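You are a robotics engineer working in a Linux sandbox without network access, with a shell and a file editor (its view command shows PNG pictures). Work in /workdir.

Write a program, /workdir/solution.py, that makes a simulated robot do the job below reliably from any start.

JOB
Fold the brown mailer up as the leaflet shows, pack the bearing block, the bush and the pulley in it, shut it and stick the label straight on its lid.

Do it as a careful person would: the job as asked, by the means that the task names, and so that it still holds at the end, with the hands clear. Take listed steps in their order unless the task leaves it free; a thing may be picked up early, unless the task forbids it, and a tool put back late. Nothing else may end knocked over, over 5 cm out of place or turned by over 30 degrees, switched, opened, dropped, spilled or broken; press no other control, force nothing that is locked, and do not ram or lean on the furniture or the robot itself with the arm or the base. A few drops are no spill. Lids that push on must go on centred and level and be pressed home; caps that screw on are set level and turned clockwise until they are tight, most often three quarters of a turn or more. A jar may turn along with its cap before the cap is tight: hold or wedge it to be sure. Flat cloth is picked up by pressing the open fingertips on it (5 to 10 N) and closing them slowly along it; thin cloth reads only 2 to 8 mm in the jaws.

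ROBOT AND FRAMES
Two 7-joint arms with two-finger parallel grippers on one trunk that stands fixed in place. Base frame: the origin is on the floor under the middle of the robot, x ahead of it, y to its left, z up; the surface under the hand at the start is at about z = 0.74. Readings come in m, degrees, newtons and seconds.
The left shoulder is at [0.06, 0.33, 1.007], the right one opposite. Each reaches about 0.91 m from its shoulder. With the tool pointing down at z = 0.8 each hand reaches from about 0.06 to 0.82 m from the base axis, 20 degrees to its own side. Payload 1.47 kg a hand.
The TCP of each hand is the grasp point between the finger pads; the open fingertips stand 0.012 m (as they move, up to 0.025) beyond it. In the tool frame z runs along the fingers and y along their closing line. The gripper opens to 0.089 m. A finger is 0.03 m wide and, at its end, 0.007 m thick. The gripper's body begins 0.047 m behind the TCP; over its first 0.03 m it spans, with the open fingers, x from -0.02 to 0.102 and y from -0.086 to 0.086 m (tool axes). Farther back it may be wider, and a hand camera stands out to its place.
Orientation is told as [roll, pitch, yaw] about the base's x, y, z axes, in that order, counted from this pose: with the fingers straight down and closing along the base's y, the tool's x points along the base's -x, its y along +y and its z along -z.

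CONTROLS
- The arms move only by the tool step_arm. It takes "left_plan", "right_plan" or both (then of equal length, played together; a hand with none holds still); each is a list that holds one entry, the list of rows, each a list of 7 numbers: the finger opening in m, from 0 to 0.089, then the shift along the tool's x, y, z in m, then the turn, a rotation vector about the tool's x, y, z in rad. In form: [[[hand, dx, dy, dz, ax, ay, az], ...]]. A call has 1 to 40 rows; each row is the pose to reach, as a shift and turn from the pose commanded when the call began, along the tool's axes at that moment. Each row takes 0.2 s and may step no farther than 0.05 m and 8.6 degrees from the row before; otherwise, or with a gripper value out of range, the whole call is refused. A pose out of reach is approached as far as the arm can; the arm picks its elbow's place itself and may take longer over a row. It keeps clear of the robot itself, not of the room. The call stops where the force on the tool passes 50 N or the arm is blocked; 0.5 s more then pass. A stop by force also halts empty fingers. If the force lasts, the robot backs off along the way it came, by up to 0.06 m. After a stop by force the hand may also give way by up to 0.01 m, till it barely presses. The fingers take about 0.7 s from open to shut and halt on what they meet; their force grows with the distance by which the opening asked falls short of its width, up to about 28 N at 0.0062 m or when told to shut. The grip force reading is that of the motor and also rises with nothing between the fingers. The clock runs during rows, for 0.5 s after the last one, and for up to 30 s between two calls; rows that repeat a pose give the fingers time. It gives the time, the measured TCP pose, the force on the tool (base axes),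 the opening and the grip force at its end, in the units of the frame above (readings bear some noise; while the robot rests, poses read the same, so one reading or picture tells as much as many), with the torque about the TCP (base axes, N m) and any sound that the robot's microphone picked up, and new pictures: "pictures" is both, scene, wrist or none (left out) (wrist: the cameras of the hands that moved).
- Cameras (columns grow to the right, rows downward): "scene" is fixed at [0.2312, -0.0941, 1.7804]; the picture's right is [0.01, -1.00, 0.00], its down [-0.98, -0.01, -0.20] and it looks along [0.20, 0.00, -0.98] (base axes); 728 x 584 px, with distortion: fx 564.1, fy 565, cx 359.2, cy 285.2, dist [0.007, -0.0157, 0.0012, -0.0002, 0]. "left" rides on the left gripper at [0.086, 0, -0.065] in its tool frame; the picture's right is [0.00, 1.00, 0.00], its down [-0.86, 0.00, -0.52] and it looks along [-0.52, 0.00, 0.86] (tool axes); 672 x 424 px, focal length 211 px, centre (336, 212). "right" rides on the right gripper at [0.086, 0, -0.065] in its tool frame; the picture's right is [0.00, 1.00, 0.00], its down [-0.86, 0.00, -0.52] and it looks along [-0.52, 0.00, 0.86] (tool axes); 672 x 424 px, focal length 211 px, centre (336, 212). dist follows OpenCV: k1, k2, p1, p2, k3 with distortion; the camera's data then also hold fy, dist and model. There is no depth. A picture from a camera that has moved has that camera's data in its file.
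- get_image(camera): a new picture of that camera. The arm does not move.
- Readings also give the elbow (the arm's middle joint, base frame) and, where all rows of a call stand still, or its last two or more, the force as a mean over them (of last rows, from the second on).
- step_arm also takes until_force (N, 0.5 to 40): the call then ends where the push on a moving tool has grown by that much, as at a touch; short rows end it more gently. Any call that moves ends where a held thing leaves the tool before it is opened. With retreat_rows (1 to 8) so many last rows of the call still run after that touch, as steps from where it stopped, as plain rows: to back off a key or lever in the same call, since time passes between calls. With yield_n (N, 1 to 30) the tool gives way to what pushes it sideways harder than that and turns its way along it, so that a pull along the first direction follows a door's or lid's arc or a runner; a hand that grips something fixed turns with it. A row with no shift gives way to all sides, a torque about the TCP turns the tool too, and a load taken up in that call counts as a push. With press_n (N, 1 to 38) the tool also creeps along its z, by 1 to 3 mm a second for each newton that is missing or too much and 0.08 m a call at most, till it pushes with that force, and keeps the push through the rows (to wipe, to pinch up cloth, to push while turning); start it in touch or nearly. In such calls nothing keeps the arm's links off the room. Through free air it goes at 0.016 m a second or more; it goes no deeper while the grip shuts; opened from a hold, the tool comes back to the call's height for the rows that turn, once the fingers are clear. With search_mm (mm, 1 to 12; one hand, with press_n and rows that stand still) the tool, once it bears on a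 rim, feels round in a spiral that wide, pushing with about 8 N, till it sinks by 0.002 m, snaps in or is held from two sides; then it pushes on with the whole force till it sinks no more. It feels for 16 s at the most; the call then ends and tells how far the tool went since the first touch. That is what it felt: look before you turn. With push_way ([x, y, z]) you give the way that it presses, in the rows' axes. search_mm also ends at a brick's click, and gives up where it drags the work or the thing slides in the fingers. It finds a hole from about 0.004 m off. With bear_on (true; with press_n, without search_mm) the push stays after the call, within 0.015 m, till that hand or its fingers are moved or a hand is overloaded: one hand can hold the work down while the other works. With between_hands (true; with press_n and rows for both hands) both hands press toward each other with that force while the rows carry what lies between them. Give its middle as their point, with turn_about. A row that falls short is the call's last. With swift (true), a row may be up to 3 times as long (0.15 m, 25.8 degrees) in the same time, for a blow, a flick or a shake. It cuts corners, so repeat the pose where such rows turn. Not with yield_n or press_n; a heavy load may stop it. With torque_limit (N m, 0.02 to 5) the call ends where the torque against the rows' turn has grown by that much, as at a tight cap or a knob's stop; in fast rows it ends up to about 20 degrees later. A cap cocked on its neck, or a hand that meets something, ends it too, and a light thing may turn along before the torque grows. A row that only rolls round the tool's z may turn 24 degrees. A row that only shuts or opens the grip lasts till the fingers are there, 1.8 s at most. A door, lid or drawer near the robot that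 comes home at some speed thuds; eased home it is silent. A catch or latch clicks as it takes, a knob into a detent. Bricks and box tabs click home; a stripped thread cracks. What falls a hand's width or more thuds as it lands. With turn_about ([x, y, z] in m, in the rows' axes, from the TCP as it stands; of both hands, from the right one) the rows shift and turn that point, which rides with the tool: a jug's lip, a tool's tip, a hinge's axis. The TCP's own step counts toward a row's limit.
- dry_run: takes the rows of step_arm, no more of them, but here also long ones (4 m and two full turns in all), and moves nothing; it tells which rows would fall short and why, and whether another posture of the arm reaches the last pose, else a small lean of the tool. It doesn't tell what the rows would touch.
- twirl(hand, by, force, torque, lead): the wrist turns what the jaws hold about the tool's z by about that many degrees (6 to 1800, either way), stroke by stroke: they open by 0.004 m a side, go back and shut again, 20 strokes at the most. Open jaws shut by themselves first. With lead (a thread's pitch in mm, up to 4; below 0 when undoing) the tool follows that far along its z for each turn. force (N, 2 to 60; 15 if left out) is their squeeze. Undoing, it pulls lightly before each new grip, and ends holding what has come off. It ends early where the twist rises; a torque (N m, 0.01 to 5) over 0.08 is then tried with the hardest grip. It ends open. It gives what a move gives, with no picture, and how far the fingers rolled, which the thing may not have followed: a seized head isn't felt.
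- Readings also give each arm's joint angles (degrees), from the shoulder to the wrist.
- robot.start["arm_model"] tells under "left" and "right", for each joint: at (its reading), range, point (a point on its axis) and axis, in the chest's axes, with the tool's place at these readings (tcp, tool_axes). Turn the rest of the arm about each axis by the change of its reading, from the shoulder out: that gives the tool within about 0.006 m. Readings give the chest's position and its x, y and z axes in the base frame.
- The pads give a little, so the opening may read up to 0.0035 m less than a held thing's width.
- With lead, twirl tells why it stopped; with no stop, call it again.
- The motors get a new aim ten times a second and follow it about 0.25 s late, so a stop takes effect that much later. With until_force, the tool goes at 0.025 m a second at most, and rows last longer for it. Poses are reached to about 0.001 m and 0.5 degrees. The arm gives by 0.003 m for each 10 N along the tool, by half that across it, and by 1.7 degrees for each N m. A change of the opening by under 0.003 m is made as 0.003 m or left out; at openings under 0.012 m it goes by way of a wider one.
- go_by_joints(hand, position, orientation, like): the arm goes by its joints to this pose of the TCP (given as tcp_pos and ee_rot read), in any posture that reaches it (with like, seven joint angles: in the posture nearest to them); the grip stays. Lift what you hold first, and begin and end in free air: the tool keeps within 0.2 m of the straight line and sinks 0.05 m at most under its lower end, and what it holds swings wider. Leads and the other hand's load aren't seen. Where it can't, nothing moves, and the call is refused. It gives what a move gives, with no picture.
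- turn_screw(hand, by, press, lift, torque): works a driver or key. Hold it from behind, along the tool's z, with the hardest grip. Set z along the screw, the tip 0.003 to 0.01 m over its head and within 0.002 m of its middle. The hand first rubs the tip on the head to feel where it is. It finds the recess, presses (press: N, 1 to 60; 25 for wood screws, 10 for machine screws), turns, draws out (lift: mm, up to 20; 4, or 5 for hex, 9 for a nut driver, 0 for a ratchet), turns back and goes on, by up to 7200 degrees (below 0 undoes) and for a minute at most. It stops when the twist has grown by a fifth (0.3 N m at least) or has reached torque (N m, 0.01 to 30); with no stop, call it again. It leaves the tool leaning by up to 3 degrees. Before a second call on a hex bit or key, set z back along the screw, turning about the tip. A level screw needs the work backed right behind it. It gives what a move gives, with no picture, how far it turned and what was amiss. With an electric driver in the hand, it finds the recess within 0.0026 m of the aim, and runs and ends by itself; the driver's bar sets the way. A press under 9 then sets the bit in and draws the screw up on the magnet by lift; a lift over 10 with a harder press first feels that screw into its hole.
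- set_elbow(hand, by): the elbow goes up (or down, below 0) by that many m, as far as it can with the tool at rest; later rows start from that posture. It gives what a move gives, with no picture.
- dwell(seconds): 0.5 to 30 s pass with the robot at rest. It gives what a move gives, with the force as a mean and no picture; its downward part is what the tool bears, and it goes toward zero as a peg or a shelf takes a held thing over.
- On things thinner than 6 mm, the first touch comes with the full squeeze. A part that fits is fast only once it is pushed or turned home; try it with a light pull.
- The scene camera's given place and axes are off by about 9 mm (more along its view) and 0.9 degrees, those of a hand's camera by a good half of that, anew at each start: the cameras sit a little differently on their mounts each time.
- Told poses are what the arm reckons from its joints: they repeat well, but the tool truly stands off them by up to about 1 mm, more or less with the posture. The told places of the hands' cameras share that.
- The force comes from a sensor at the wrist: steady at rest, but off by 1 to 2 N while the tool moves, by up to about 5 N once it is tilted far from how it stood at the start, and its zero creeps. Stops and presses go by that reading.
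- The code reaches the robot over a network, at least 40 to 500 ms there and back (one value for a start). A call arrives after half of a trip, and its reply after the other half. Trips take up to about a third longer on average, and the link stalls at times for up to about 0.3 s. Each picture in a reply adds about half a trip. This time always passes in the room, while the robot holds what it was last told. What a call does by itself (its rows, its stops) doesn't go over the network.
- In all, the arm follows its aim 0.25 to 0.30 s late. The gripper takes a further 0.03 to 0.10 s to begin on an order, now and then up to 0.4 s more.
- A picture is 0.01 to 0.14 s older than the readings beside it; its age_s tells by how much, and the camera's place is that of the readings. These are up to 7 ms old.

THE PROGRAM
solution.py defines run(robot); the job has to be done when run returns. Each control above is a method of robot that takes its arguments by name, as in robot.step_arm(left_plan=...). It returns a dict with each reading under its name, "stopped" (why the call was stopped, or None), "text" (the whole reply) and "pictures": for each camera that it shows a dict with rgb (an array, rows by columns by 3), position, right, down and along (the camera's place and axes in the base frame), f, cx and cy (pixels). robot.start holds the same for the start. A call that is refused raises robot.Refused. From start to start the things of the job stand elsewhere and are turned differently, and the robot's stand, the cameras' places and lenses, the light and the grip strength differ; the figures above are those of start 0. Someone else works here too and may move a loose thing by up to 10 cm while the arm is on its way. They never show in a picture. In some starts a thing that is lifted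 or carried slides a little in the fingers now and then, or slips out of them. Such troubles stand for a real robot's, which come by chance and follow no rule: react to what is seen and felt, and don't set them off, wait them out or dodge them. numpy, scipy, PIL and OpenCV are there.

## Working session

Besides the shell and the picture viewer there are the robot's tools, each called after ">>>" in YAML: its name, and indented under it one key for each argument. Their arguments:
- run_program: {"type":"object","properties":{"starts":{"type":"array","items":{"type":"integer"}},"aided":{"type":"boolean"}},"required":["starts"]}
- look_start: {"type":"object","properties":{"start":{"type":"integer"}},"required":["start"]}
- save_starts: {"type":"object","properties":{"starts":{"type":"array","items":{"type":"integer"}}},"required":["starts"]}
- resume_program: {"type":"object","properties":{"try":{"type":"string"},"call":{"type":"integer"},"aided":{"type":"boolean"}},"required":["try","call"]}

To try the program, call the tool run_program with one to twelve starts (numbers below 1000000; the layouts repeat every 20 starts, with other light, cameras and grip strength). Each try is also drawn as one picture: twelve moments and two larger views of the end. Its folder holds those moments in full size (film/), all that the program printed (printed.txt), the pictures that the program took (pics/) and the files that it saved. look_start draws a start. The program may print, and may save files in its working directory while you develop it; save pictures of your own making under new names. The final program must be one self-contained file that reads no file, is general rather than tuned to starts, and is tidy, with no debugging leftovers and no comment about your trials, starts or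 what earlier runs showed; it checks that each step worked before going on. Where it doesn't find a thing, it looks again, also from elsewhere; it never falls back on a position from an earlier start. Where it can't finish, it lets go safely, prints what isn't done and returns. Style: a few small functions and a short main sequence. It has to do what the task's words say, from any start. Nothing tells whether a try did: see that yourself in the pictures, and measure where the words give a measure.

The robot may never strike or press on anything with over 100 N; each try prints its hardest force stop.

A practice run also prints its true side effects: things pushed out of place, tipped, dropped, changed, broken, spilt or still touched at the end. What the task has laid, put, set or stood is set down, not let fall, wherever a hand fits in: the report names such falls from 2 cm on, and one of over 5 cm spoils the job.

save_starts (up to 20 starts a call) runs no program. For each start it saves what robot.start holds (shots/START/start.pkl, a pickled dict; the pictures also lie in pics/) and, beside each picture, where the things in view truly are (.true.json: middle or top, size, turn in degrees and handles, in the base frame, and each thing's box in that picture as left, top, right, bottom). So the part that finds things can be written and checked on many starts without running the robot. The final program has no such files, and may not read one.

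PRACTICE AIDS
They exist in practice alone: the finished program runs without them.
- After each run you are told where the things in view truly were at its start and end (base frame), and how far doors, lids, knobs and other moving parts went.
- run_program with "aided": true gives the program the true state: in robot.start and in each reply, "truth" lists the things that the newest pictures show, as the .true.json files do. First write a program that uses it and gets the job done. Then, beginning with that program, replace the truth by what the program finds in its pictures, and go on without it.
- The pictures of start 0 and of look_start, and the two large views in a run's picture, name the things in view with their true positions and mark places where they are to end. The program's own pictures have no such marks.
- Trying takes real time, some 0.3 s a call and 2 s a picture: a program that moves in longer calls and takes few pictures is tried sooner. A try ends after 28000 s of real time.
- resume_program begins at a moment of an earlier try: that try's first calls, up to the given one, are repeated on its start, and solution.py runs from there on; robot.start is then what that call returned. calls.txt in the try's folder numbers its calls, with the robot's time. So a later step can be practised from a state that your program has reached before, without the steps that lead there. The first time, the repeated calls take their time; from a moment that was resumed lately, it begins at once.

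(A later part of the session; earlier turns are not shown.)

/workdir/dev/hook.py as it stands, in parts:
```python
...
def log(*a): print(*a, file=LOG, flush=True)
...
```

```bash
cd /workdir && cp -r src old/src9 && cat src/f_pack.py src/g_lid.py src/h_label.py
```

```text
# ---------------------------------------------------------------- handling the parts

PARTS = {  # colour, width in the jaws, where along it they grip, their place in the mailer and their lean there
    'bearing block': ('blue', 38, -9, (50, -6), (-9, -5)),
    'bush': ('brass', 31, 0, (0, 23), (0, -18)),
    'pulley': ('red', 49, 0, (-45, -9), (9, -3)),
}
GRIP_HEIGHT = 4.5


def grip_frame(parts, name):
    """The frame to grip a part in: across the block, and for a round part clear of its neighbours."""
    part = parts[name]
    if name == 'bearing block':
        return part

    def room(frame):
        return min(75, *[np.linalg.norm(frame.point(x, 0)[:2] - other.origin)
                         for x in (-45, 45) for other in parts.values() if other is not part])

    return max((Frame(*part.origin, yaw) for yaw in (90, 60, 120, 30, 150, 0)), key=room)


def pick(hand, parts, name):
    """Find a part where it now lies, grip it and lift it clear of the others."""
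    _, width, along, _, lean = PARTS[name]

    def stance(z, opening=width + 30):
        return grip_frame(parts, name).stance(hand, 0, along, z, AHEAD, (0, lean[1]), opening)

    for _ in range(7):
        hand.go(hand.shifted(z=max(0, TABLE + 120 - hand.stance[2])), stance(120, 89), rest=2)
        expected = parts[name]
        parts[name] = find_part(look(hand), name) or scout(hand, name, lambda views: find_part(views, name))
        if np.linalg.norm(parts[name].origin - expected.origin) > 20:
            continue
        hand.go(stance(60), stance(26), rest=1)
        if hand.go(stance(GRIP_HEIGHT), step=6, until_force=5):
            continue
        hand.go(hand.shifted(opening=width - 9))
        if hand.holds():
            hand.go(hand.shifted(z=30), step=15, rest=1)
        if hand.holds():
            return
        hand.go(hand.shifted(opening=width + 30))
    raise Trouble(f'could not pick up the {name}')


def set_down(hand, stance):
    """Lower what the hand holds until it touches, and let go; stance(z, opening) is the way down."""
    hand.go(stance(GRIP_HEIGHT + 14, hand.stance[6]), step=20, rest=1)
    if not hand.holds():
        raise Trouble('it slipped out')
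    hand.go(stance(GRIP_HEIGHT - 2, hand.stance[6]), step=4, until_force=3)
    hand.go(hand.shifted(opening=hand.opening() + 7))
    hand.go(stance(60, hand.stance[6]), stance(100, hand.stance[6]))


def set_on_table(hand, name, spot, height):
    """Carry a part at this height to a spot on the table and set it down."""
    _, _, along, _, lean = PARTS[name]

    def stance(z, opening):
        return spot.stance(hand, 0, along, z, AHEAD, (0, lean[1]), opening)

    hand.go(hand.shifted(z=max(0, TABLE + height - hand.stance[2])), stance(height, hand.stance[6]), step=30)
    set_down(hand, stance)


def set_aside(hand, parts, name, spot):
    for _ in range(4):
        pick(hand, parts, name)
        try:
            set_on_table(hand, name, spot, 30)
            parts[name] = spot
            return
        except Trouble as trouble:
            print(f'set the {name} aside: {trouble}')
            if hand.holds():
                return set_on_table(hand, name, grip_frame(parts, name), 30)
            parts[name] = Frame(*(parts[name].origin + spot.origin) / 2, 90)
    raise Trouble(f'could not set the {name} aside')


def packed(rig, box, parts, name):
    """Look into the mailer for a part."""
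    rig.left.go(box.stance(rig.left, 60, -30, 170, OUTWARD, opening=89), rest=2)
    part = find_part(look(*rig.hands), name, 14)
    parts[name] = part or parts[name]
    return part is not None and (np.abs(box.local(part.origin)) < (85, 50)).all()


def pack_part(rig, box, parts, name):
    hand = rig.left
    _, width, _, (x, y), lean = PARTS[name]

    def stance(z, opening):
        return box.stance(hand, x + lean[0] * z / 114, y - max(z - 75, 0), z + 3, AHEAD, lean, opening)

    def work():
        hand.go(hover(hand, box, AHEAD, 140))
        pick(hand, parts, name)
        try:
            hand.go(*[box.stance(hand, 175, y - 25, z, AHEAD, (0, lean[1]), width - 9) for z in (35, 85)], step=30)
            for _ in range(3):
                hand.go(stance(80, width - 9), step=30, rest=1)
                if not moved(box, rig.right):
                    break
            set_down(hand, stance)
        finally:
            if hand.holds():
                set_on_table(hand, name, grip_frame(parts, name), 85)

    insist(rig, box, f'pack the {name}', work, [], lambda: packed(rig, box, parts, name), tries=7)


def pack(rig, box, parts):
    for name in PARTS:
        pack_part(rig, box, parts, name)
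    for name in PARTS:
        if not packed(rig, box, parts, name):
            pack_part(rig, box, parts, name)


# ---------------------------------------------------------------- shutting the lid

def hold_top(hand, box):
    """Hold the mailer down by the top of a side wall, clear of the lid and its wings."""
    def stance(z, force=0):
        return hand.pushing(box.padded(hand, 96.5, z, 24, 40, -1), force)

    hand.go(box.stance(hand, 200, 0, 150, AHEAD, (20, 0), 24), box.stance(hand, 150, 0, 110, AHEAD, (40, 0), 24), stance(76), rest=1)
    hand.go(stance(66), stance(65.5, 20), step=5, rest=2)
    confirm(box, hand.rig.other(hand))


def bend_tuck(hand, box):
    """Take the tuck between the fingers from the side and turn it forward about its crease."""
    def stance(angle, x=62, opening=5):
        cos, sin = heading(angle)
        return box.centred(hand, x, 52 - 33 * sin, 169 + 33 * cos, INWARD + angle, (90, 0), opening)

    hand.go(hover(hand, box, INWARD, 220), stance(0, 150, 36), stance(0, 62, 36), stance(0), rest=2)
    hand.go(*[stance(angle) for angle in np.linspace(0, 120, 16)[1:]], rest=2)
    hand.go(*[stance(angle) for angle in np.linspace(120, 63, 5)[1:]], stance(63, 62, 24), stance(63, 170, 24))


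def bend_wing(hand, box):
    """Push the wing round from behind and pinch it flat against the lid."""
    def stance(angle, out=0.0, behind=0.0):
        cos, sin = heading(angle)
        pad = 52.5 - 40 * sin + 1.5 * cos + np.interp(angle, (0, 40, 80, 100, 150, 180), (13, 8, 7, 0, 0, 2))
        opening = np.interp(angle, (100, 150, 180), (56, 27, 0))
        return box.centred(hand, 93 + 40 * cos + 1.5 * sin + out, pad + opening / 2 + behind, 108 + out / 2, INWARD, (60, 0), opening)

    hand.go(hover(hand, box, INWARD, 200), stance(0, 60, 12), stance(0, 0, 12), rest=1)
    hand.go(*[stance(angle) for angle in np.linspace(0, 180, 21)], step=12, rest=2)
    hand.go(*[stance(angle) for angle in (150, 130, 110, 90, 75)], stance(75, 70), step=25)


def on_lid(lid, along, under):
    """Where (y, z) a point of the lid is, counted from its crease, when it is shut by this angle."""
    cos, sin = heading(lid)
    return vec(54 - along * sin - under * cos, 64.5 + along * cos - under * sin)


def close_lid(hand, box):
    """Bring the lid down with one finger, pinch the tuck in behind the front wall with the other and press it home."""
    def behind(lid, lean, opening, up=0.0):
        y, z = on_lid(lid, 76.5, -1.5 - up) + opening / 2 * heading(lean) * (-1, 1)
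        return box.centred(hand, 0, y, z, OUTWARD, (0, lean), opening)

    def pinch(lid, tuck):
        cos, sin = heading(tuck)
        gap = on_lid(lid, 104.5 + 30 * cos + 1.5 * sin, 30 * sin - 1.5 * cos) - on_lid(lid, 76.5, -1.5)
        return behind(lid, np.degrees(np.arctan2(gap[1], -gap[0])), np.linalg.norm(gap))

    start = behind(np.clip(box[LID] - 5, 0, 45), 20, 89, 8)
    hand.go(hover(hand, box, OUTWARD, 245), start + vec(0, 0, 90, 0, 0, 0, 0), start, rest=1)
    for ways in ([behind(lid, 20, 89) for lid in np.linspace(np.clip(box[LID] - 5, 0, 45), 50, 6)],
                 [behind(50, 20, 60)] + [pinch(50, tuck) for tuck in (60, 75, 90, 102, 112, 124)],
                 [pinch(56, 124), pinch(62, 122), pinch(67, 114)],
                 [behind(68, 10, 50), behind(75, 20, 45, 1), behind(82, 20, 45, 2)],
                 [behind(90, 20, 45, 2), behind(93, 20, 45, 2)]):
        hand.go(*ways, step=10, rest=2)
    hand.go(behind(90, 20, 45, 60), step=20)


def angle_on_lid(hand, box, flap):
    """See the tuck or a wing from before the lid, where it stands out unless it is bent far enough."""
    hand.go(hover(hand, box, AHEAD, 225), box.stance(hand, 90, -40, 225, AHEAD, opening=89), rest=2)
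    box.scan(look(hand), flap)
    hand.go(hover(hand, box, AHEAD, 225), hover(hand, box))
    return box[flap]


def shut(rig, box):
    def bend(hand, flap, work, angle, least):
        def step():
            hold_top(rig.other(hand), box)
            box.bent([flap], angle)
            work(hand, box)

        insist(rig, box, f'bend the {flap[0]}', step, [], lambda: angle_on_lid(hand, box, flap) >= least)

    def close():
        hold_top(rig.right, box)
        close_lid(rig.left, box)
        box.bent([LID, TUCK], 90)

    bend(rig.right, TUCK, bend_tuck, 60, 35)
    for hand in (rig.right, rig.left):
        bend(hand, ('wing', hand.side), bend_wing, 93, 68)
    insist(rig, box, 'shut the lid', close, [LID, TUCK], lambda: box[LID] > 79 and box[TUCK] > 70)
    box.locked(list(box.loose))


# ---------------------------------------------------------------- the label

LID_TOP = 65.5
LABEL_PLACE = 18.5  # along the mailer
PINCH = (25.0, 27.5)  # where the fingertips take the label: toward the hand's side, and toward its foot
LABEL_LEAN = 55.0


def label_hand(rig, label):
    """The hand whose wrist is most at ease at its end of the label."""
    def strain(hand):
        return abs(np.linalg.norm(label.point(-hand.side * 246, 28, 247) - np.r_[hand.shoulder, 1007]) - 480)

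    return min(rig.hands, key=strain)


def take_label(rig, label, edge):
    """Pinch the label by the corner that stands out over the feeder, and peel it off. Gives the hand that has it."""
    def stance(x, z, opening=0, y=PINCH[1]):
        return label.centred(hand, x, y, z, AHEAD, (LABEL_LEAN, 0), opening)

    rig.right.go(label.stance(rig.right, 0, 10, 190, AHEAD, opening=89), rest=2)
    label.pose = (find_label(look(rig.right), edge) or scout(rig.right, 'label', lambda views: find_label(views, edge))).pose
    hand = label_hand(rig, label)
    if hand is rig.left:
        rig.right.go(Frame(430, label.origin[1], 90).stance(rig.right, 240, 0, 220, OUTWARD, opening=89))
    hand.go(stance(70, 190, 30), stance(70, 115, 30), rest=2)
    if not Label(*label.pose).fits(look(hand), (2, 3)):
        raise Trouble('the label is not where it was seen')
    hand.go(stance(70, 82, 30), (stance(PINCH[0], 75, 30), 12), rest=2)
    hand.go(stance(PINCH[0], 75, 12), stance(PINCH[0], 82, 6), step=3, rest=1)
    hand.go(stance(PINCH[0], 82))
    hand.go((stance(PINCH[0], 90), 3), (stance(PINCH[0], 110, 0, 35), 5), (stance(PINCH[0], 170, 0, 35), 15))
    return hand


def over_lid(hand, aim, angle, out=0.0, up=0.0, opening=0):
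    """The stance that holds the label at an angle, with its far edge on the lid."""
    x, z = vec(-45, LID_TOP) + 68 * heading(angle)
    return aim.centred(hand, x + out, PINCH[1], z + up, AHEAD, (LABEL_LEAN, 0), opening)


def aim_label(hand, box):
    """Carry the label over the lid and see how it sits in the fingers. Gives the frame to lay it by."""
    other = hand.rig.other(hand)
    for _ in range(3):
        aim = Frame(*box.point(LABEL_PLACE, 0)[:2], box.yaw)
        hand.go(over_lid(hand, aim, 55, up=50), step=20)
        other.go(box.stance(other, 115 + hand.side * LABEL_PLACE, 10, 185, AHEAD, opening=89))
        hand.go(over_lid(hand, aim, 55, up=12), step=10, rest=2)
        if not moved(box, other):
            break
    x, z = vec(-45, LID_TOP + 12) + 68 * heading(55) - PINCH[0] * heading(90 - LABEL_LEAN)
    expected = aim.point(-hand.side * x, 0)[:2]
    held = Label(*expected, aim.yaw, z, hand.side * (LABEL_LEAN - 90))
    if not held.fits(look(other), (2, 8)):
        raise Trouble('the label is not in the fingers')
    along, across = aim.local(expected) - aim.local(held.origin)
    along -= np.clip(along, -5, 5)  # so much may be the label's droop
    return Frame(*box.point(LABEL_PLACE + along, across)[:2], box.yaw + aim.yaw - held.yaw)


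def lay_label(hand, box):
    """Land the label's far edge on the lid, pin it with the other hand and lay the rest down."""
    other, aim = hand.rig.other(hand), aim_label(hand, box)

    def pin(z):
        return box.stance(other, 33 + hand.side * LABEL_PLACE, 0, z, AHEAD, (10, 0))

    hand.go((over_lid(hand, aim, 55), 10), *[over_lid(hand, aim, angle) for angle in (40, 28, 18)], step=4, rest=1)
    other.go(pin(130), pin(LID_TOP + 12), rest=1)
    other.go(pin(LID_TOP - 6), step=3, until_force=6)
    other.go(other.shifted(z=-2), step=2)
    hand.go(over_lid(hand, aim, 8), step=4, rest=1)
    hand.go(over_lid(hand, aim, 9, opening=10), rest=1)
    hand.go(over_lid(hand, aim, 9, 40, 8, 10), step=4)
    hand.go(box.stance(hand, 150, 0, 140, AHEAD, (LABEL_LEAN, 0), 10))


def laid_label(rig, box):
    """The label as it lies on the lid, or None."""
    views = look(*rig.hands)
    white = PLAN[(plan_of(views, LID_TOP, lambda view: view.bare) > 0.5) & (np.abs(box.local(PLAN)) < (82, 46)).all(-1)]
    if len(white) < 400:
        return None
    middle, _, angle = cv2.minAreaRect(white.astype('f4'))
    label = Label(*middle, box.yaw + wrap(angle - box.yaw, 90), LID_TOP, 0)
    return label if label.fits(views) else None


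def press_label(hand, box):
    """Press the label on all over."""
    def stance(x, y, z):
        return label.stance(hand, x, y, z, AHEAD)

    label = laid_label(hand.rig, box)
    if not label:
        raise Trouble('the label is not seen on the lid')
    hand.go(stance(33, -16, 130), stance(33, -16, LID_TOP + 20), rest=1)
    confirm(box, hand.rig.other(hand))
    for x in (33, 16, 0, -16, -33):
        for y in (-16, 16):
            hand.go(stance(x, y, LID_TOP + 12), rest=1)
            if not hand.go(stance(x, y, LID_TOP - 8), step=3, until_force=6):
                raise Trouble('the lid is not under the fingers')
            hand.go(stance(x, y, LID_TOP + 12))


def stick_label(rig, box, label, edge):
    insist(rig, box, 'lay the label on the lid', lambda: lay_label(take_label(rig, label, edge), box), [], lambda: laid_label(rig, box), tries=4)
    insist(rig, box, 'press the label on', lambda: press_label(rig.left, box))
    label = laid_label(rig, box)
    if not label or abs(wrap(label.yaw - box.yaw)) > 5 or np.linalg.norm(box.local(label.origin) - (LABEL_PLACE, 0)) > 12:
        raise Trouble('the label does not lie straight in its place')
```

```bash
cd /workdir && sed -n 1,128p src/c_see.py; cat src/*.py > solution.py; python3 -m py_compile solution.py; wc -l solution.py
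```

```text
# ---------------------------------------------------------------- seeing

PLAN = np.mgrid[120:900:2.0, -720:780:2.0].transpose(1, 2, 0)  # the places that a plan of the table shows
MOUNT = vec(4, 4, 4, 0.5, 0.5, 0.5)  # how far a camera may sit from its told place and axes


def sample(image, pixels, outside=0.0):
    return cv2.remap(image.astype('f4'), pixels.astype('f4'), None, cv2.INTER_LINEAR, borderValue=outside)


class View:
    """A picture of a hand's camera, with its colours counted against that of the table."""

    def __init__(self, hand, picture):
        self.hand, self.focal, self.centre = hand, picture['f'], vec(picture['cx'], picture['cy'])
        self.position = 1000 * vec(*picture['position'])
        self.axes = vec(picture['right'], picture['down'], picture['along'])
        rgb = picture['rgb'].astype('f4')
        if hand.white is None:
            table = sample(rgb, self.pixels(np.insert(PLAN[140:290, 135:610], 2, TABLE, -1))).reshape(-1, 3)
            hand.white = np.median(table[table[:, 2] >= np.percentile(table[:, 2], 60)], 0)
        self.light = rgb[..., 2] / hand.white[2]
        red, green, blue = np.log(cv2.GaussianBlur(rgb / hand.white, (0, 0), 0.8) + 0.03).transpose(2, 0, 1)
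        warm, yellow = red - green, green - blue
        self.card = (warm > 0.03) & (warm < 0.35) & (warm + yellow > 0.2) & (yellow < 0.5)
        self.dark = (red < np.log(0.52)) & (green < np.log(0.6)) & ~self.card
        self.bare = (np.abs([warm, yellow, warm + yellow]).max(0) < 0.2) & ~self.dark
        self.colours = {'blue': (warm + yellow < -0.8) & (yellow < -0.3), 'red': warm > 0.7,
                        'brass': (yellow > 0.55) & (warm > 0.05) & (warm < 0.5)}
        self.clear = ~self.hidden()

    def hidden(self):
        """The pixels that the robot's own hands take up."""
        fingers = self.cover([finger for hand in self.hand.rig.hands for finger in hand.solids()[:2]])
        bodies = self.cover(self.hand.rig.other(self.hand).solids()[2:])
        bodies[int(1.75 * self.centre[1]):] = 1
        return (fingers & self.dark | bodies) > 0

    def pixels(self, points):
        local = ((points - self.position) @ self.axes.T - self.hand.mount[:3]) @ rotation(self.hand.mount[3:], 1)
        return self.centre + self.focal * local[..., :2] / np.maximum(local[..., 2:], 20)

    def cover(self, solids):
        """The pixels that convex solids, given by their corners, take up."""
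        mask = np.zeros(self.light.shape, 'u1')
        for corners in self.pixels(np.asarray(solids)):
            cv2.fillConvexPoly(mask, cv2.convexHull(np.rint(8 * corners).astype('i4')), 1, shift=3)
        return mask

    def outline(self, solids):
        """Points on the silhouette of solids, as weights of their corners, and its normals there."""
        corners = self.pixels(solids)
        ahead = (solids - self.position) @ self.axes[2] > 30
        weights, normals = [np.zeros((0, *ahead.shape))], [np.zeros((0, 2))]
        for index, points in enumerate(corners):
            hull = cv2.convexHull(points.astype('f4'), returnPoints=False).ravel()
            for a, b in zip(hull, np.roll(hull, -1)):
                along = points[b] - points[a]
                count = int(min(np.linalg.norm(along) / 5, 40) * ahead[index, [a, b]].all())
                if count:
                    weights.append(np.zeros((count, *ahead.shape)))
                    weights[-1][:, index, [a, b]] = np.linspace((1, 0), (0, 1), 2 * count + 1)[1::2]
                    normals.append(np.tile(vec(along[1], -along[0]) / np.linalg.norm(along), (count, 1)))
        weights, normals = np.concatenate(weights).reshape(-1, ahead.size), np.concatenate(normals)
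        if not len(normals):
            return weights, normals
        beside = (weights @ corners.reshape(-1, 2))[:, None] + normals[:, None] * vec(2, 5)[:, None]
        free = sample(self.cover(solids) | ~self.clear, beside, 1).max(1) < 0.5
        return weights[free], normals[free]

    def edges(self, thing, reach):
        """Match the silhouette of a thing with the edges that lie within so many pixels of it."""
        solids = thing.solids()
        weights, normals = self.outline(solids)
        points = weights @ self.pixels(solids).reshape(-1, 2)
        if not len(points):
            return weights, normals, points
        offsets = np.arange(-reach - 2.5, reach + 2.6, 0.5)
        across = points[:, None] + normals[:, None] * offsets[:, None]
        light, inside, outside = (sample(image, across) for image in thing.contrast(self))
        rise = cv2.GaussianBlur(light[:, 6:-4] - light[:, 4:-6], (5, 1), 1)
        rows, best = np.arange(len(rise)), np.argmax(rise * inside[:, :-10] * outside[:, 10:], 1)
        before, peak, after = (rise[rows, np.clip(best + step, 0, rise.shape[1] - 1)] for step in (-1, 0, 1))
        found = (peak > 0.06) & (peak > np.maximum(before, after)) & (inside[rows, best] * outside[rows, best + 10] > 0.5)
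        offset = offsets[best + 5] + 0.25 * (after - before) / np.maximum(2 * peak - before - after, 1e-6)
        return weights[found], normals[found], (points + normals * offset[:, None])[found]


def look(*hands):
    return [View(hand, hand.rig.robot.get_image(camera=hand.name)['pictures'][hand.name]) for hand in hands]


def fit_edges(thing, views, spread, hands=()):
    """Move a thing, and the cameras of these hands, till its silhouette lies on the pictures' edges.

    The spread tells how far each number of its pose may be off. Gives the share of each view's silhouette that fits.
    """
    states = [thing.pose] + [hand.mount for hand in hands]
    expected, spread = np.concatenate([thing.pose] + [0 * MOUNT] * len(hands)), np.concatenate([spread] + [MOUNT] * len(hands))
    free = spread > 0

    def misses(change):
        values = expected.copy()
        values[free] += change * spread[free]
        for state, part in zip(states, np.split(values, np.cumsum([len(state) for state in states]))):
            state[:] = part
        solids = thing.solids()
        return [((weights @ view.pixels(solids).reshape(-1, 2) - targets) * normals).sum(1)
                for view, (weights, normals, targets) in zip(views, matches)]

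    change = (np.concatenate(states) - expected)[free] / spread[free]
    for reach in (8, 6, 4, 2.5):
        matches = [view.edges(thing, reach) for view in views]
        change = least_squares(lambda c: np.concatenate([*misses(c), c]), change, loss='cauchy', f_scale=reach / 4, max_nfev=12).x
    return [(abs(miss) < 1).sum() / max(len(view.outline(thing.solids())[0]), 25) for view, miss in zip(views, misses(change))]


def plan_of(views, z, pick):
    """How many of the views show something at each place of the plan, as a share, at height z."""
    shown, seen = 0, 1e-3
    for view in views:
        pixels = view.pixels(np.insert(PLAN, 2, TABLE + z, -1))
        shown, seen = shown + sample(pick(view) & view.clear, pixels), seen + sample(view.clear, pixels)
    return shown / seen


1389 solution.py
```

```bash
cd /workdir && python3 - <<'E'
import glob,re,numpy as np
for f in sorted(glob.glob('runs/1[0-4]*_start*/log.txt')):
    seen={}
    for l in open(f):
        m=re.match(r'(\d+) PART (\S+) (bearing block|bush|pulley) true \[(.*?)\]',l)
        if m: seen.setdefault(m[3],[]).append((int(m[1]),m[2],np.array(m[4].split(),float)))
    for n,s in seen.items():
        if len(s)>1 and 'prepare' in s[0][1] and 'pick' in s[1][1]:
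            d=np.linalg.norm(s[0][2]-s[1][2])
            if d>6: print(f,n,s[0][0],s[1][0],s[1][1],s[0][2],s[1][2],round(d))
E
grep -h "has moved" runs/1[0-4]*/printed.txt | sort | uniq -c
```

```text
      4 stand the back wall: the mailer has moved
```

```bash
cd /workdir && python3 - <<'E'
import glob,re,numpy as np
cnt=0;starts=set()
for f in sorted(glob.glob('runs/*_start*/log.txt'),key=lambda f:int(f.split('/')[1].split('_')[0])):
    seen={};looks=[]
    for l in open(f):
        m=re.match(r'(\d+) PART (\S+) (bearing block|bush|pulley) true \[(.*?)\]',l)
        if m: seen.setdefault(m[3],[]).append((int(m[1]),m[2],np.array(m[4].split(),float)))
        m=re.match(r'(\d+) t=\d+ LOOK (\S+) .* at \[(.*?)\]',l)
        if m: looks.append((int(m[1]),m[2],np.array(m[3].split(),float)))
    if seen: cnt+=1; starts.add(f.split('start')[1].split('/')[0])
    for n,s in seen.items():
        for a,b in zip(s,s[1:]):
            d=np.linalg.norm(a[2]-b[2])
            if d>12 and 'pick' in b[1] and ('prepare' in a[1] or ('pick' in a[1] and b[0]-a[0]<8)): print(f,n,a[0],b[0],a[1],b[1],a[2],b[2],round(d))
    for a,b in zip(looks,looks[1:]):
        d=np.linalg.norm(a[2][:2]-b[2][:2])
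        if d>22 and 'confirm' in b[1] and b[0]-a[0]<8: print(f,'BOX',a,b,round(d))
print(cnt,len(starts))
E
```

```text
runs/079_start2/log.txt bush 8 14 find_part<pick find_part<pick [480. 245. 748.] [415. 256. 748.] 66
runs/095_start29/log.txt bush 19 25 find_part<pick find_part<pick [349. 419. 748.] [275. 417. 748.] 74
runs/095_start23/log.txt bearing block 8 12 find_part<pick find_part<pick [295. 192. 748.] [339. 224. 748.] 54
runs/115_start23/log.txt BOX (191, 'inspect<stand', array([448. ,   6. ,  94.6])) (197, 'confirm<hold', array([222. ,  -5. ,  88.9])) 226
runs/122_start22/log.txt pulley 19 25 find_part<pick find_part<pick [708. 242. 748.] [772. 261. 748.] 67
runs/122_start33/log.txt bush 239 245 find_part<pick find_part<pick [499. 540. 748.] [521. 618. 748.] 81
runs/129_start34/log.txt bush 8 14 find_part<pick find_part<pick [461. 366. 748.] [450. 448. 748.] 83
runs/129_start45/log.txt pulley 30 36 find_part<pick find_part<pick [643. 234. 748.] [701. 220. 748.] 60
59 35
```

>>> run_program:
  starts: [60,63,65,66,67,73]

```text
start 60: the program ran to its end; ended at 807 s after 421 calls; force stops 0; side effects: none; picture: runs/142_start60/film.png
truly, at the start (base frame, m): brown mailer middle [0.572, -0.072, 0.741], turned 42.0 degrees; bearing block middle [0.329, 0.185, 0.748], turned -83.0 degrees; brown mailer inside top [0.57, -0.069, 0.743], turned 42.0 degrees; bush middle [0.418, 0.24, 0.748], turned 10.0 degrees; pulley middle [0.518, 0.296, 0.748], turned -79.0 degrees; label middle [0.547, -0.437, 0.815], turned -103.0 degrees; brown mailer tuck flap middle [0.406, 0.114, 0.741], turned to -0.0 degrees (shut 90.0, open 0.0); brown mailer left wall top middle [0.449, -0.182, 0.741], turned to 0.0 degrees (shut 90.0, open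 0.0); brown mailer left inner wall middle [0.424, -0.205, 0.741], turned to 0.0 degrees (shut 90.0, open 0.0); brown mailer left outer wall middle [0.475, -0.159, 0.741], turned to -0.0 degrees (shut 90.0, open 0.0); brown mailer left back ear middle [0.428, -0.088, 0.741], turned to 0.0 degrees (shut 90.0, open 0.0); brown mailer right lid wing middle [0.542, 0.128, 0.741], turned to 0.0 degrees (shut 90.0, open 0.0); brown mailer lid middle [0.46, 0.054, 0.741], turned to -0.0 degrees (shut 90.0, open 0.0); brown mailer left front ear middle [0.539, -0.214, 0.741], turned to -0.0 degrees (shut 90.0, open 0.0); brown mailer left lid wing middle [0.377, -0.019, 0.741], turned to 0.0 degrees (shut 90.0, open 0.0); brown mailer back wall middle [0.515, -0.008, 0.741], turned to -0.0 degrees (shut 90.0, open 0.0)
truly, at the end (base frame, m): label middle [0.458, 0.01, 0.804], turned -93.0 degrees; brown mailer left wall top middle [0.451, -0.104, 0.805], turned to 86.7 degrees (shut 90.0, open 0.0); brown mailer right wall top middle [0.462, 0.086, 0.805], turned to 85.4 degrees (shut 90.0, open 0.0); brown mailer left outer wall middle [0.451, -0.108, 0.773], turned to 89.6 degrees (shut 90.0, open 0.0); brown mailer right outer wall middle [0.462, 0.089, 0.773], turned to 89.6 degrees (shut 90.0, open 0.0); brown mailer left lid wing middle [0.451, -0.096, 0.779], turned to 90.9 degrees (shut 90.0, open 0.0); brown mailer right lid wing middle [0.46, 0.077, 0.779], turned to 90.9 degrees (shut 90.0, open 0.0); brown mailer left inner wall middle [0.452, -0.101, 0.774], turned to 92.7 degrees (shut 90.0, open 0.0); brown mailer right inner wall middle [0.462, 0.082, 0.774], turned to 93.9 degrees (shut 90.0, open 0.0); brown mailer lid middle [0.456, -0.009, 0.802],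 turned to 91.3 degrees (shut 90.0, open 0.0); brown mailer front wall middle [0.511, -0.012, 0.773], turned to 89.2 degrees (shut 90.0, open 0.0); brown mailer back wall middle [0.403, -0.006, 0.773], turned to 91.2 degrees (shut 90.0, open 0.0); label feeder middle [0.596, -0.449, 0.777], turned -103.0 degrees; leaflet middle [0.879, -0.029, 0.873], turned -87.0 degrees
truly, parts that move: brown mailer tuck flap turns from 90 (shut) to 0 (open) degrees: -0 at the start, -0 to 117.7 on the way, 88.3 at the end; brown mailer left wall top turns from 90 (shut) to 0 (open) degrees: 0 at the start, -0.7 to 87.8 on the way, 86.7 at the end; brown mailer left inner wall turns from 90 (shut) to 0 (open) degrees: 0 at the start, -0.2 to 133.7 on the way, 92.7 at the end; brown mailer left outer wall turns from 90 (shut) to 0 (open) degrees: -0 at the start, -0.1 to 90.4 on the way, 89.6 at the end; brown mailer left back ear turns from 90 (shut) to 0 (open) degrees: 0 at the start, -26.5 to 164.9 on the way, 89.5 at the end; brown mailer right lid wing turns from 90 (shut) to 0 (open) degrees: 0 at the start, 0 to 172 on the way, 90.9 at the end; brown mailer lid turns from 90 (shut) to 0 (open) degrees: -0 at the start, -3.9 to 91.4 on the way, 91.3 at the end; brown mailer left front ear turns from 90 (shut) to 0 (open) degrees: -0 at the start, -8 to 163.5 on the way, 89.5 at the end
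The mailer is folded, packed, shut and labelled.

start 63: the program ran to its end; ended at 874 s after 425 calls; force stops 0; side effects: none; picture: runs/142_start63/film.png
truly, at the start (base frame, m): brown mailer middle [0.386, -0.068, 0.741], turned -94.0 degrees; bearing block middle [0.295, 0.192, 0.748], turned 160.0 degrees; brown mailer inside top [0.39, -0.068, 0.743], turned -94.0 degrees; bush middle [0.443, 0.233, 0.748], turned -167.0 degrees; pulley middle [0.587, 0.106, 0.748], turned 22.0 degrees; label middle [0.448, -0.363, 0.815], turned -109.0 degrees; brown mailer right back ear middle [0.462, -0.192, 0.741], turned to 0.0 degrees (shut 90.0, open 0.0); brown mailer right lid wing middle [0.548, -0.189, 0.741], turned to 0.0 degrees (shut 90.0, open 0.0); brown mailer right outer wall middle [0.377, -0.198, 0.741], turned to -0.0 degrees (shut 90.0, open 0.0); brown mailer right wall top middle [0.375, -0.232, 0.741], turned to 0.0 degrees (shut 90.0, open 0.0); brown mailer right inner wall middle [0.373, -0.266, 0.741], turned to 0.0 degrees (shut 90.0, open 0.0); label feeder middle [0.496, -0.379, 0.777], turned -109.0 degrees; brown mailer back wall middle [0.471, -0.073, 0.741], turned to -0.0 degrees (shut 90.0, open 0.0); brown mailer lid middle [0.555, -0.079, 0.741], turned to -0.0 degrees (shut 90.0, open 0.0); brown mailer left inner wall middle [0.399, 0.131, 0.741], turned to 0.0 degrees (shut 90.0, open 0.0); brown mailer right front ear middle [0.294, -0.181, 0.741], turned to -0.0 degrees (shut 90.0, open 0.0)
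truly, at the end (base frame, m): label middle [0.462, 0.041, 0.804], turned -92.0 degrees; brown mailer left wall top middle [0.457, -0.074, 0.805], turned to 86.5 degrees (shut 90.0, open 0.0); brown mailer right wall top middle [0.463, 0.117, 0.805], turned to 86.6 degrees (shut 90.0, open 0.0); brown mailer left outer wall middle [0.456, -0.077, 0.773], turned to 89.6 degrees (shut 90.0, open 0.0); brown mailer right outer wall middle [0.463, 0.12, 0.773], turned to 89.6 degrees (shut 90.0, open 0.0); brown mailer left lid wing middle [0.456, -0.065, 0.779], turned to 91.4 degrees (shut 90.0, open 0.0); brown mailer left inner wall middle [0.457, -0.07, 0.774], turned to 92.8 degrees (shut 90.0, open 0.0); brown mailer right inner wall middle [0.463, 0.113, 0.774], turned to 92.8 degrees (shut 90.0, open 0.0); brown mailer lid middle [0.46, 0.022, 0.802], turned to 91.3 degrees (shut 90.0, open 0.0); brown mailer front wall middle [0.514, 0.02, 0.773], turned to 89.2 degrees (shut 90.0, open 0.0); label feeder middle [0.496, -0.379, 0.777], turned -109.0 degrees; brown mailer back wall middle [0.407, 0.023, 0.773], turned to 91.2 degrees (shut 90.0, open 0.0); leaflet middle [0.821, -0.084, 0.873], turned -86.0 degrees
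truly, parts that move: brown mailer right back ear turns from 90 (shut) to 0 (open) degrees: 0 at the start, -25.2 to 165 on the way, 89.5 at the end; brown mailer right lid wing turns from 90 (shut) to 0 (open) degrees: 0 at the start, -0.6 to 172 on the way, 91.6 at the end; brown mailer right outer wall turns from 90 (shut) to 0 (open) degrees: -0 at the start, -0.1 to 90.4 on the way, 89.6 at the end; brown mailer right wall top turns from 90 (shut) to 0 (open) degrees: 0 at the start, -0.3 to 88 on the way, 86.6 at the end; brown mailer right inner wall turns from 90 (shut) to 0 (open) degrees: 0 at the start, -0.1 to 132.1 on the way, 92.8 at the end; brown mailer back wall turns from 90 (shut) to 0 (open) degrees: -0 at the start, -0 to 146.7 on the way, 91.2 at the end; brown mailer lid turns from 90 (shut) to 0 (open) degrees: -0 at the start, -5.4 to 91.3 on the way, 91.3 at the end; brown mailer left inner wall turns from 90 (shut) to 0 (open) degrees: 0 at the start, -0.2 to 132.4 on the way, 92.8 at the end
The mailer is folded, packed, shut and labelled.

start 65: the program ran to its end; ended at 845 s after 413 calls; force stops 0; side effects: none; picture: runs/142_start65/film.png
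truly, at the start (base frame, m): brown mailer middle [0.485, -0.012, 0.741], turned -73.0 degrees; bearing block middle [0.387, 0.309, 0.748], turned -117.0 degrees; brown mailer inside top [0.489, -0.011, 0.743], turned -73.0 degrees; bush middle [0.554, 0.287, 0.748], turned 137.0 degrees; pulley middle [0.643, 0.234, 0.748], turned -88.0 degrees; label middle [0.573, -0.361, 0.815], turned -52.0 degrees; brown mailer left inner wall middle [0.427, 0.178, 0.741], turned to 0.0 degrees (shut 90.0, open 0.0); brown mailer left wall top middle [0.437, 0.145, 0.741], turned to 0.0 degrees (shut 90.0, open 0.0); brown mailer left back ear middle [0.531, 0.126, 0.741], turned to 0.0 degrees (shut 90.0, open 0.0); brown mailer left outer wall middle [0.447, 0.112, 0.741], turned to -0.0 degrees (shut 90.0, open 0.0); brown mailer left lid wing middle [0.615, 0.142, 0.741], turned to 0.0 degrees (shut 90.0, open 0.0); brown mailer left front ear middle [0.37, 0.077, 0.741], turned to -0.0 degrees (shut 90.0, open 0.0); brown mailer right front ear middle [0.439, -0.15, 0.741], turned to -0.0 degrees (shut 90.0, open 0.0); brown mailer front wall middle [0.403, -0.037, 0.741], turned to 0.0 degrees (shut 90.0, open 0.0); brown mailer back wall middle [0.567, 0.012, 0.741], turned to -0.0 degrees (shut 90.0, open 0.0); brown mailer right outer wall middle [0.523, -0.137, 0.741], turned to -0.0 degrees (shut 90.0, open 0.0)
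truly, at the end (base frame, m): label middle [0.431, 0.093, 0.804], turned -75.0 degrees; brown mailer left wall top middle [0.461, -0.016, 0.805], turned to 87.8 degrees (shut 90.0, open 0.0); brown mailer right wall top middle [0.411, 0.168, 0.805], turned to 87.7 degrees (shut 90.0, open 0.0); brown mailer left outer wall middle [0.462, -0.019, 0.773], turned to 89.6 degrees (shut 90.0, open 0.0); brown mailer left lid wing middle [0.458, -0.008, 0.779], turned to 91.4 degrees (shut 90.0, open 0.0); brown mailer left inner wall middle [0.46, -0.012, 0.774], turned to 91.6 degrees (shut 90.0, open 0.0); brown mailer right outer wall middle [0.411, 0.171, 0.773], turned to 89.6 degrees (shut 90.0, open 0.0); brown mailer right lid wing middle [0.413, 0.159, 0.779], turned to 91.4 degrees (shut 90.0, open 0.0); brown mailer right inner wall middle [0.412, 0.164, 0.774], turned to 91.6 degrees (shut 90.0, open 0.0); brown mailer lid middle [0.436, 0.076, 0.802], turned to 91.4 degrees (shut 90.0, open 0.0); brown mailer front wall middle [0.489, 0.09, 0.773], turned to 89.2 degrees (shut 90.0, open 0.0); brown mailer back wall middle [0.385, 0.062, 0.773], turned to 91.1 degrees (shut 90.0, open 0.0); label feeder middle [0.612, -0.33, 0.777], turned -52.0 degrees
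truly, parts that move: brown mailer left inner wall turns from 90 (shut) to 0 (open) degrees: 0 at the start, 0 to 133.6 on the way, 91.6 at the end; brown mailer left wall top turns from 90 (shut) to 0 (open) degrees: 0 at the start, -0.5 to 90.9 on the way, 87.8 at the end; brown mailer left back ear turns from 90 (shut) to 0 (open) degrees: 0 at the start, -14.6 to 166 on the way, 89.5 at the end; brown mailer left outer wall turns from 90 (shut) to 0 (open) degrees: -0 at the start, -1.2 to 90.4 on the way, 89.6 at the end; brown mailer left lid wing turns from 90 (shut) to 0 (open) degrees: 0 at the start, -10.1 to 172 on the way, 91.4 at the end; brown mailer left front ear turns from 90 (shut) to 0 (open) degrees: -0 at the start, -8.9 to 162.6 on the way, 89.5 at the end; brown mailer right front ear turns from 90 (shut) to 0 (open) degrees: -0 at the start, -8.9 to 162.8 on the way, 89.5 at the end; brown mailer front wall turns from 90 (shut) to 0 (open) degrees: 0 at the start, 0 to 140.7 on the way, 89.2 at the end
stand back: a pose is out of reach
The mailer is folded, packed, shut and labelled.

start 66: the program ran to its end; ended at 867 s after 416 calls; force stops 0; side effects: none; picture: runs/142_start66/film.png
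truly, at the start (base frame, m): brown mailer middle [0.453, 0.035, 0.741], turned -140.0 degrees; bearing block middle [0.381, 0.26, 0.748], turned -55.0 degrees; brown mailer inside top [0.455, 0.032, 0.743], turned -140.0 degrees; bush middle [0.471, 0.285, 0.748], turned -31.0 degrees; pulley middle [0.623, 0.231, 0.748], turned 140.0 degrees; label middle [0.443, -0.448, 0.815], turned -106.0 degrees; brown mailer right lid wing middle [0.476, -0.166, 0.741], turned to 0.0 degrees (shut 90.0, open 0.0); brown mailer lid middle [0.561, -0.096, 0.741], turned to -0.0 degrees (shut 90.0, open 0.0); brown mailer tuck flap middle [0.612, -0.158, 0.741], turned to -0.0 degrees (shut 90.0, open 0.0); brown mailer right back ear middle [0.415, -0.105, 0.741], turned to 0.0 degrees (shut 90.0, open 0.0); brown mailer back wall middle [0.507, -0.031, 0.741], turned to -0.0 degrees (shut 90.0, open 0.0); brown mailer right outer wall middle [0.352, -0.048, 0.741], turned to -0.0 degrees (shut 90.0, open 0.0); brown mailer left lid wing middle [0.646, -0.026, 0.741], turned to 0.0 degrees (shut 90.0, open 0.0); brown mailer right wall top middle [0.325, -0.07, 0.741], turned to 0.0 degrees (shut 90.0, open 0.0); brown mailer right inner wall middle [0.299, -0.092, 0.741], turned to 0.0 degrees (shut 90.0, open 0.0); label feeder middle [0.491, -0.462, 0.777], turned -106.0 degrees
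truly, at the end (base frame, m): label middle [0.457, 0.011, 0.804], turned -93.0 degrees; brown mailer right wall top middle [0.461, 0.086, 0.805], turned to 85.3 degrees (shut 90.0, open 0.0); brown mailer left wall top middle [0.449, -0.104, 0.805], turned to 87.5 degrees (shut 90.0, open 0.0); brown mailer right outer wall middle [0.461, 0.089, 0.773], turned to 89.6 degrees (shut 90.0, open 0.0); brown mailer left outer wall middle [0.449, -0.107, 0.773], turned to 89.6 degrees (shut 90.0, open 0.0); brown mailer right lid wing middle [0.459, 0.077, 0.779], turned to 91.2 degrees (shut 90.0, open 0.0); brown mailer left lid wing middle [0.449, -0.095, 0.779], turned to 91.1 degrees (shut 90.0, open 0.0); brown mailer right inner wall middle [0.461, 0.082, 0.774], turned to 94.0 degrees (shut 90.0, open 0.0); brown mailer left inner wall middle [0.45, -0.1, 0.774], turned to 91.9 degrees (shut 90.0, open 0.0); brown mailer lid middle [0.455, -0.009, 0.802], turned to 91.4 degrees (shut 90.0, open 0.0); brown mailer front wall middle [0.51, -0.012, 0.773], turned to 89.2 degrees (shut 90.0, open 0.0); brown mailer back wall middle [0.402, -0.006, 0.773], turned to 91.2 degrees (shut 90.0, open 0.0); label feeder middle [0.491, -0.462, 0.777], turned -106.0 degrees; leaflet middle [0.873, 0.079, 0.873], turned -93.0 degrees
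truly, parts that move: brown mailer right lid wing turns from 90 (shut) to 0 (open) degrees: 0 at the start, 0 to 172 on the way, 91.2 at the end; brown mailer lid turns from 90 (shut) to 0 (open) degrees: -0 at the start, -6.8 to 91.4 on the way, 91.4 at the end; brown mailer tuck flap turns from 90 (shut) to 0 (open) degrees: -0 at the start, -0 to 117.5 on the way, 88.2 at the end; brown mailer right back ear turns from 90 (shut) to 0 (open) degrees: 0 at the start, -27.6 to 165 on the way, 89.5 at the end; brown mailer back wall turns from 90 (shut) to 0 (open) degrees: -0 at the start, -0 to 147.5 on the way, 91.2 at the end; brown mailer right outer wall turns from 90 (shut) to 0 (open) degrees: -0 at the start, -0 to 90.4 on the way, 89.6 at the end; brown mailer left lid wing turns from 90 (shut) to 0 (open) degrees: 0 at the start, -8.9 to 172 on the way, 91.1 at the end; brown mailer right wall top turns from 90 (shut) to 0 (open) degrees: 0 at the start, -0.2 to 89.4 on the way, 85.3 at the end
The mailer is folded, packed, shut and labelled.

start 67: the program ran to its end; ended at 857 s after 380 calls; force stops 0; side effects: none; picture: runs/142_start67/film.png
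truly, at the start (base frame, m): brown mailer middle [0.413, 0.143, 0.741], turned -58.0 degrees; bearing block middle [0.47, 0.55, 0.748], turned -89.0 degrees; brown mailer inside top [0.416, 0.146, 0.743], turned -58.0 degrees; bush middle [0.34, 0.579, 0.748], turned -97.0 degrees; pulley middle [0.451, 0.467, 0.748], turned 1.0 degrees; label middle [0.407, -0.296, 0.815], turned -68.0 degrees; brown mailer right outer wall middle [0.482, 0.033, 0.741], turned to -0.0 degrees (shut 90.0, open 0.0); brown mailer right wall top middle [0.5, 0.003, 0.741], turned to 0.0 degrees (shut 90.0, open 0.0); brown mailer right front ear middle [0.404, -0.002, 0.741], turned to -0.0 degrees (shut 90.0, open 0.0); brown mailer right inner wall middle [0.518, -0.026, 0.741], turned to 0.0 degrees (shut 90.0, open 0.0); brown mailer right back ear middle [0.547, 0.087, 0.741], turned to 0.0 degrees (shut 90.0, open 0.0); brown mailer front wall middle [0.34, 0.098, 0.741], turned to 0.0 degrees (shut 90.0, open 0.0); brown mailer back wall middle [0.486, 0.189, 0.741], turned to -0.0 degrees (shut 90.0, open 0.0); brown mailer right lid wing middle [0.615, 0.14, 0.741], turned to 0.0 degrees (shut 90.0, open 0.0); brown mailer lid middle [0.557, 0.233, 0.741], turned to -0.0 degrees (shut 90.0, open 0.0); brown mailer left front ear middle [0.279, 0.2, 0.741], turned to -0.0 degrees (shut 90.0, open 0.0)
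truly, at the end (base frame, m): label middle [0.464, 0.137, 0.804], turned -89.0 degrees; brown mailer left wall top middle [0.468, 0.025, 0.805], turned to 88.3 degrees (shut 90.0, open 0.0); brown mailer right wall top middle [0.461, 0.215, 0.805], turned to 86.1 degrees (shut 90.0, open 0.0); brown mailer left outer wall middle [0.468, 0.021, 0.773], turned to 89.6 degrees (shut 90.0, open 0.0); brown mailer right outer wall middle [0.461, 0.218, 0.773], turned to 89.6 degrees (shut 90.0, open 0.0); brown mailer right lid wing middle [0.46, 0.206, 0.779], turned to 91.6 degrees (shut 90.0, open 0.0); brown mailer left inner wall middle [0.468, 0.028, 0.774], turned to 91.0 degrees (shut 90.0, open 0.0); brown mailer right inner wall middle [0.461, 0.211, 0.774], turned to 93.2 degrees (shut 90.0, open 0.0); brown mailer lid middle [0.464, 0.12, 0.802], turned to 91.3 degrees (shut 90.0, open 0.0); label feeder middle [0.453, -0.277, 0.777], turned -68.0 degrees; brown mailer front wall middle [0.519, 0.122, 0.773], turned to 89.2 degrees (shut 90.0, open 0.0); brown mailer back wall middle [0.411, 0.118, 0.773], turned to 91.2 degrees (shut 90.0, open 0.0); leaflet middle [0.819, 0.164, 0.873], turned -91.0 degrees
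truly, parts that move: brown mailer right outer wall turns from 90 (shut) to 0 (open) degrees: -0 at the start, -0.1 to 90.4 on the way, 89.6 at the end; brown mailer right wall top turns from 90 (shut) to 0 (open) degrees: 0 at the start, -0.7 to 86.7 on the way, 86.1 at the end; brown mailer right front ear turns from 90 (shut) to 0 (open) degrees: -0 at the start, -1 to 163.2 on the way, 89.5 at the end; brown mailer right inner wall turns from 90 (shut) to 0 (open) degrees: 0 at the start, 0 to 131 on the way, 93.2 at the end; brown mailer right back ear turns from 90 (shut) to 0 (open) degrees: 0 at the start, -18.4 to 163.8 on the way, 89.5 at the end; brown mailer front wall turns from 90 (shut) to 0 (open) degrees: 0 at the start, 0 to 140.8 on the way, 89.2 at the end; brown mailer back wall turns from 90 (shut) to 0 (open) degrees: -0 at the start, -0 to 144.3 on the way, 91.2 at the end; brown mailer right lid wing turns from 90 (shut) to 0 (open) degrees: 0 at the start, 0 to 172 on the way, 91.6 at the end
The mailer is folded, packed, shut and labelled.

start 73: the program ran to its end; ended at 895 s after 410 calls; force stops 0; side effects: none; picture: runs/142_start73/film.png
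truly, at the start (base frame, m): brown mailer middle [0.539, 0.003, 0.741], turned 87.0 degrees; bearing block middle [0.393, 0.309, 0.748], turned 70.0 degrees; brown mailer inside top [0.535, 0.003, 0.743], turned 87.0 degrees; bush middle [0.334, 0.391, 0.748], turned 81.0 degrees; pulley middle [0.44, 0.409, 0.748], turned 122.0 degrees; label middle [0.331, -0.193, 0.815], turned -116.0 degrees; brown mailer back wall middle [0.453, 0.007, 0.741], turned to -0.0 degrees (shut 90.0, open 0.0); brown mailer lid middle [0.369, 0.011, 0.741], turned to -0.0 degrees (shut 90.0, open 0.0); brown mailer left back ear middle [0.449, -0.112, 0.741], turned to 0.0 degrees (shut 90.0, open 0.0); brown mailer left lid wing middle [0.364, -0.099, 0.741], turned to 0.0 degrees (shut 90.0, open 0.0); brown mailer left outer wall middle [0.533, -0.127, 0.741], turned to -0.0 degrees (shut 90.0, open 0.0); brown mailer right back ear middle [0.46, 0.125, 0.741], turned to 0.0 degrees (shut 90.0, open 0.0); brown mailer right lid wing middle [0.374, 0.121, 0.741], turned to 0.0 degrees (shut 90.0, open 0.0); brown mailer front wall middle [0.624, -0.001, 0.741], turned to 0.0 degrees (shut 90.0, open 0.0); brown mailer left wall top middle [0.531, -0.162, 0.741], turned to 0.0 degrees (shut 90.0, open 0.0); brown mailer right outer wall middle [0.545, 0.133, 0.741], turned to -0.0 degrees (shut 90.0, open 0.0)
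truly, at the end (base frame, m): label middle [0.469, 0.207, 0.804], turned -88.0 degrees; brown mailer right wall top middle [0.466, 0.285, 0.805], turned to 86.2 degrees (shut 90.0, open 0.0); brown mailer right outer wall middle [0.466, 0.289, 0.773], turned to 89.6 degrees (shut 90.0, open 0.0); brown mailer right lid wing middle [0.465, 0.276, 0.779], turned to 91.8 degrees (shut 90.0, open 0.0); brown mailer right inner wall middle [0.466, 0.282, 0.774], turned to 93.1 degrees (shut 90.0, open 0.0); brown mailer left wall top middle [0.474, 0.095, 0.805], turned to 85.1 degrees (shut 90.0, open 0.0); brown mailer lid middle [0.47, 0.19, 0.802], turned to 91.3 degrees (shut 90.0, open 0.0); brown mailer left outer wall middle [0.474, 0.092, 0.773], turned to 89.6 degrees (shut 90.0, open 0.0); brown mailer left inner wall middle [0.473, 0.099, 0.774], turned to 94.2 degrees (shut 90.0, open 0.0); brown mailer left lid wing middle [0.472, 0.104, 0.779], turned to 91.7 degrees (shut 90.0, open 0.0); brown mailer front wall middle [0.524, 0.192, 0.773], turned to 89.2 degrees (shut 90.0, open 0.0); brown mailer back wall middle [0.417, 0.188, 0.773], turned to 91.2 degrees (shut 90.0, open 0.0); label feeder middle [0.376, -0.215, 0.777], turned -116.0 degrees; leaflet middle [0.885, 0.202, 0.873], turned -75.0 degrees
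truly, parts that move: brown mailer back wall turns from 90 (shut) to 0 (open) degrees: -0 at the start, -0 to 144.3 on the way, 91.2 at the end; brown mailer lid turns from 90 (shut) to 0 (open) degrees: -0 at the start, -7.8 to 91.4 on the way, 91.3 at the end; brown mailer left back ear turns from 90 (shut) to 0 (open) degrees: 0 at the start, -18.6 to 164.6 on the way, 89.5 at the end; brown mailer left lid wing turns from 90 (shut) to 0 (open) degrees: 0 at the start, -8.1 to 172 on the way, 91.7 at the end; brown mailer left outer wall turns from 90 (shut) to 0 (open) degrees: -0 at the start, -0 to 90.5 on the way, 89.6 at the end; brown mailer right back ear turns from 90 (shut) to 0 (open) degrees: 0 at the start, -18.6 to 163.8 on the way, 89.5 at the end; brown mailer right lid wing turns from 90 (shut) to 0 (open) degrees: 0 at the start, 0 to 172 on the way, 91.8 at the end; brown mailer front wall turns from 90 (shut) to 0 (open) degrees: 0 at the start, 0 to 140.2 on the way, 89.2 at the end
The mailer is folded, packed, shut and labelled.
```

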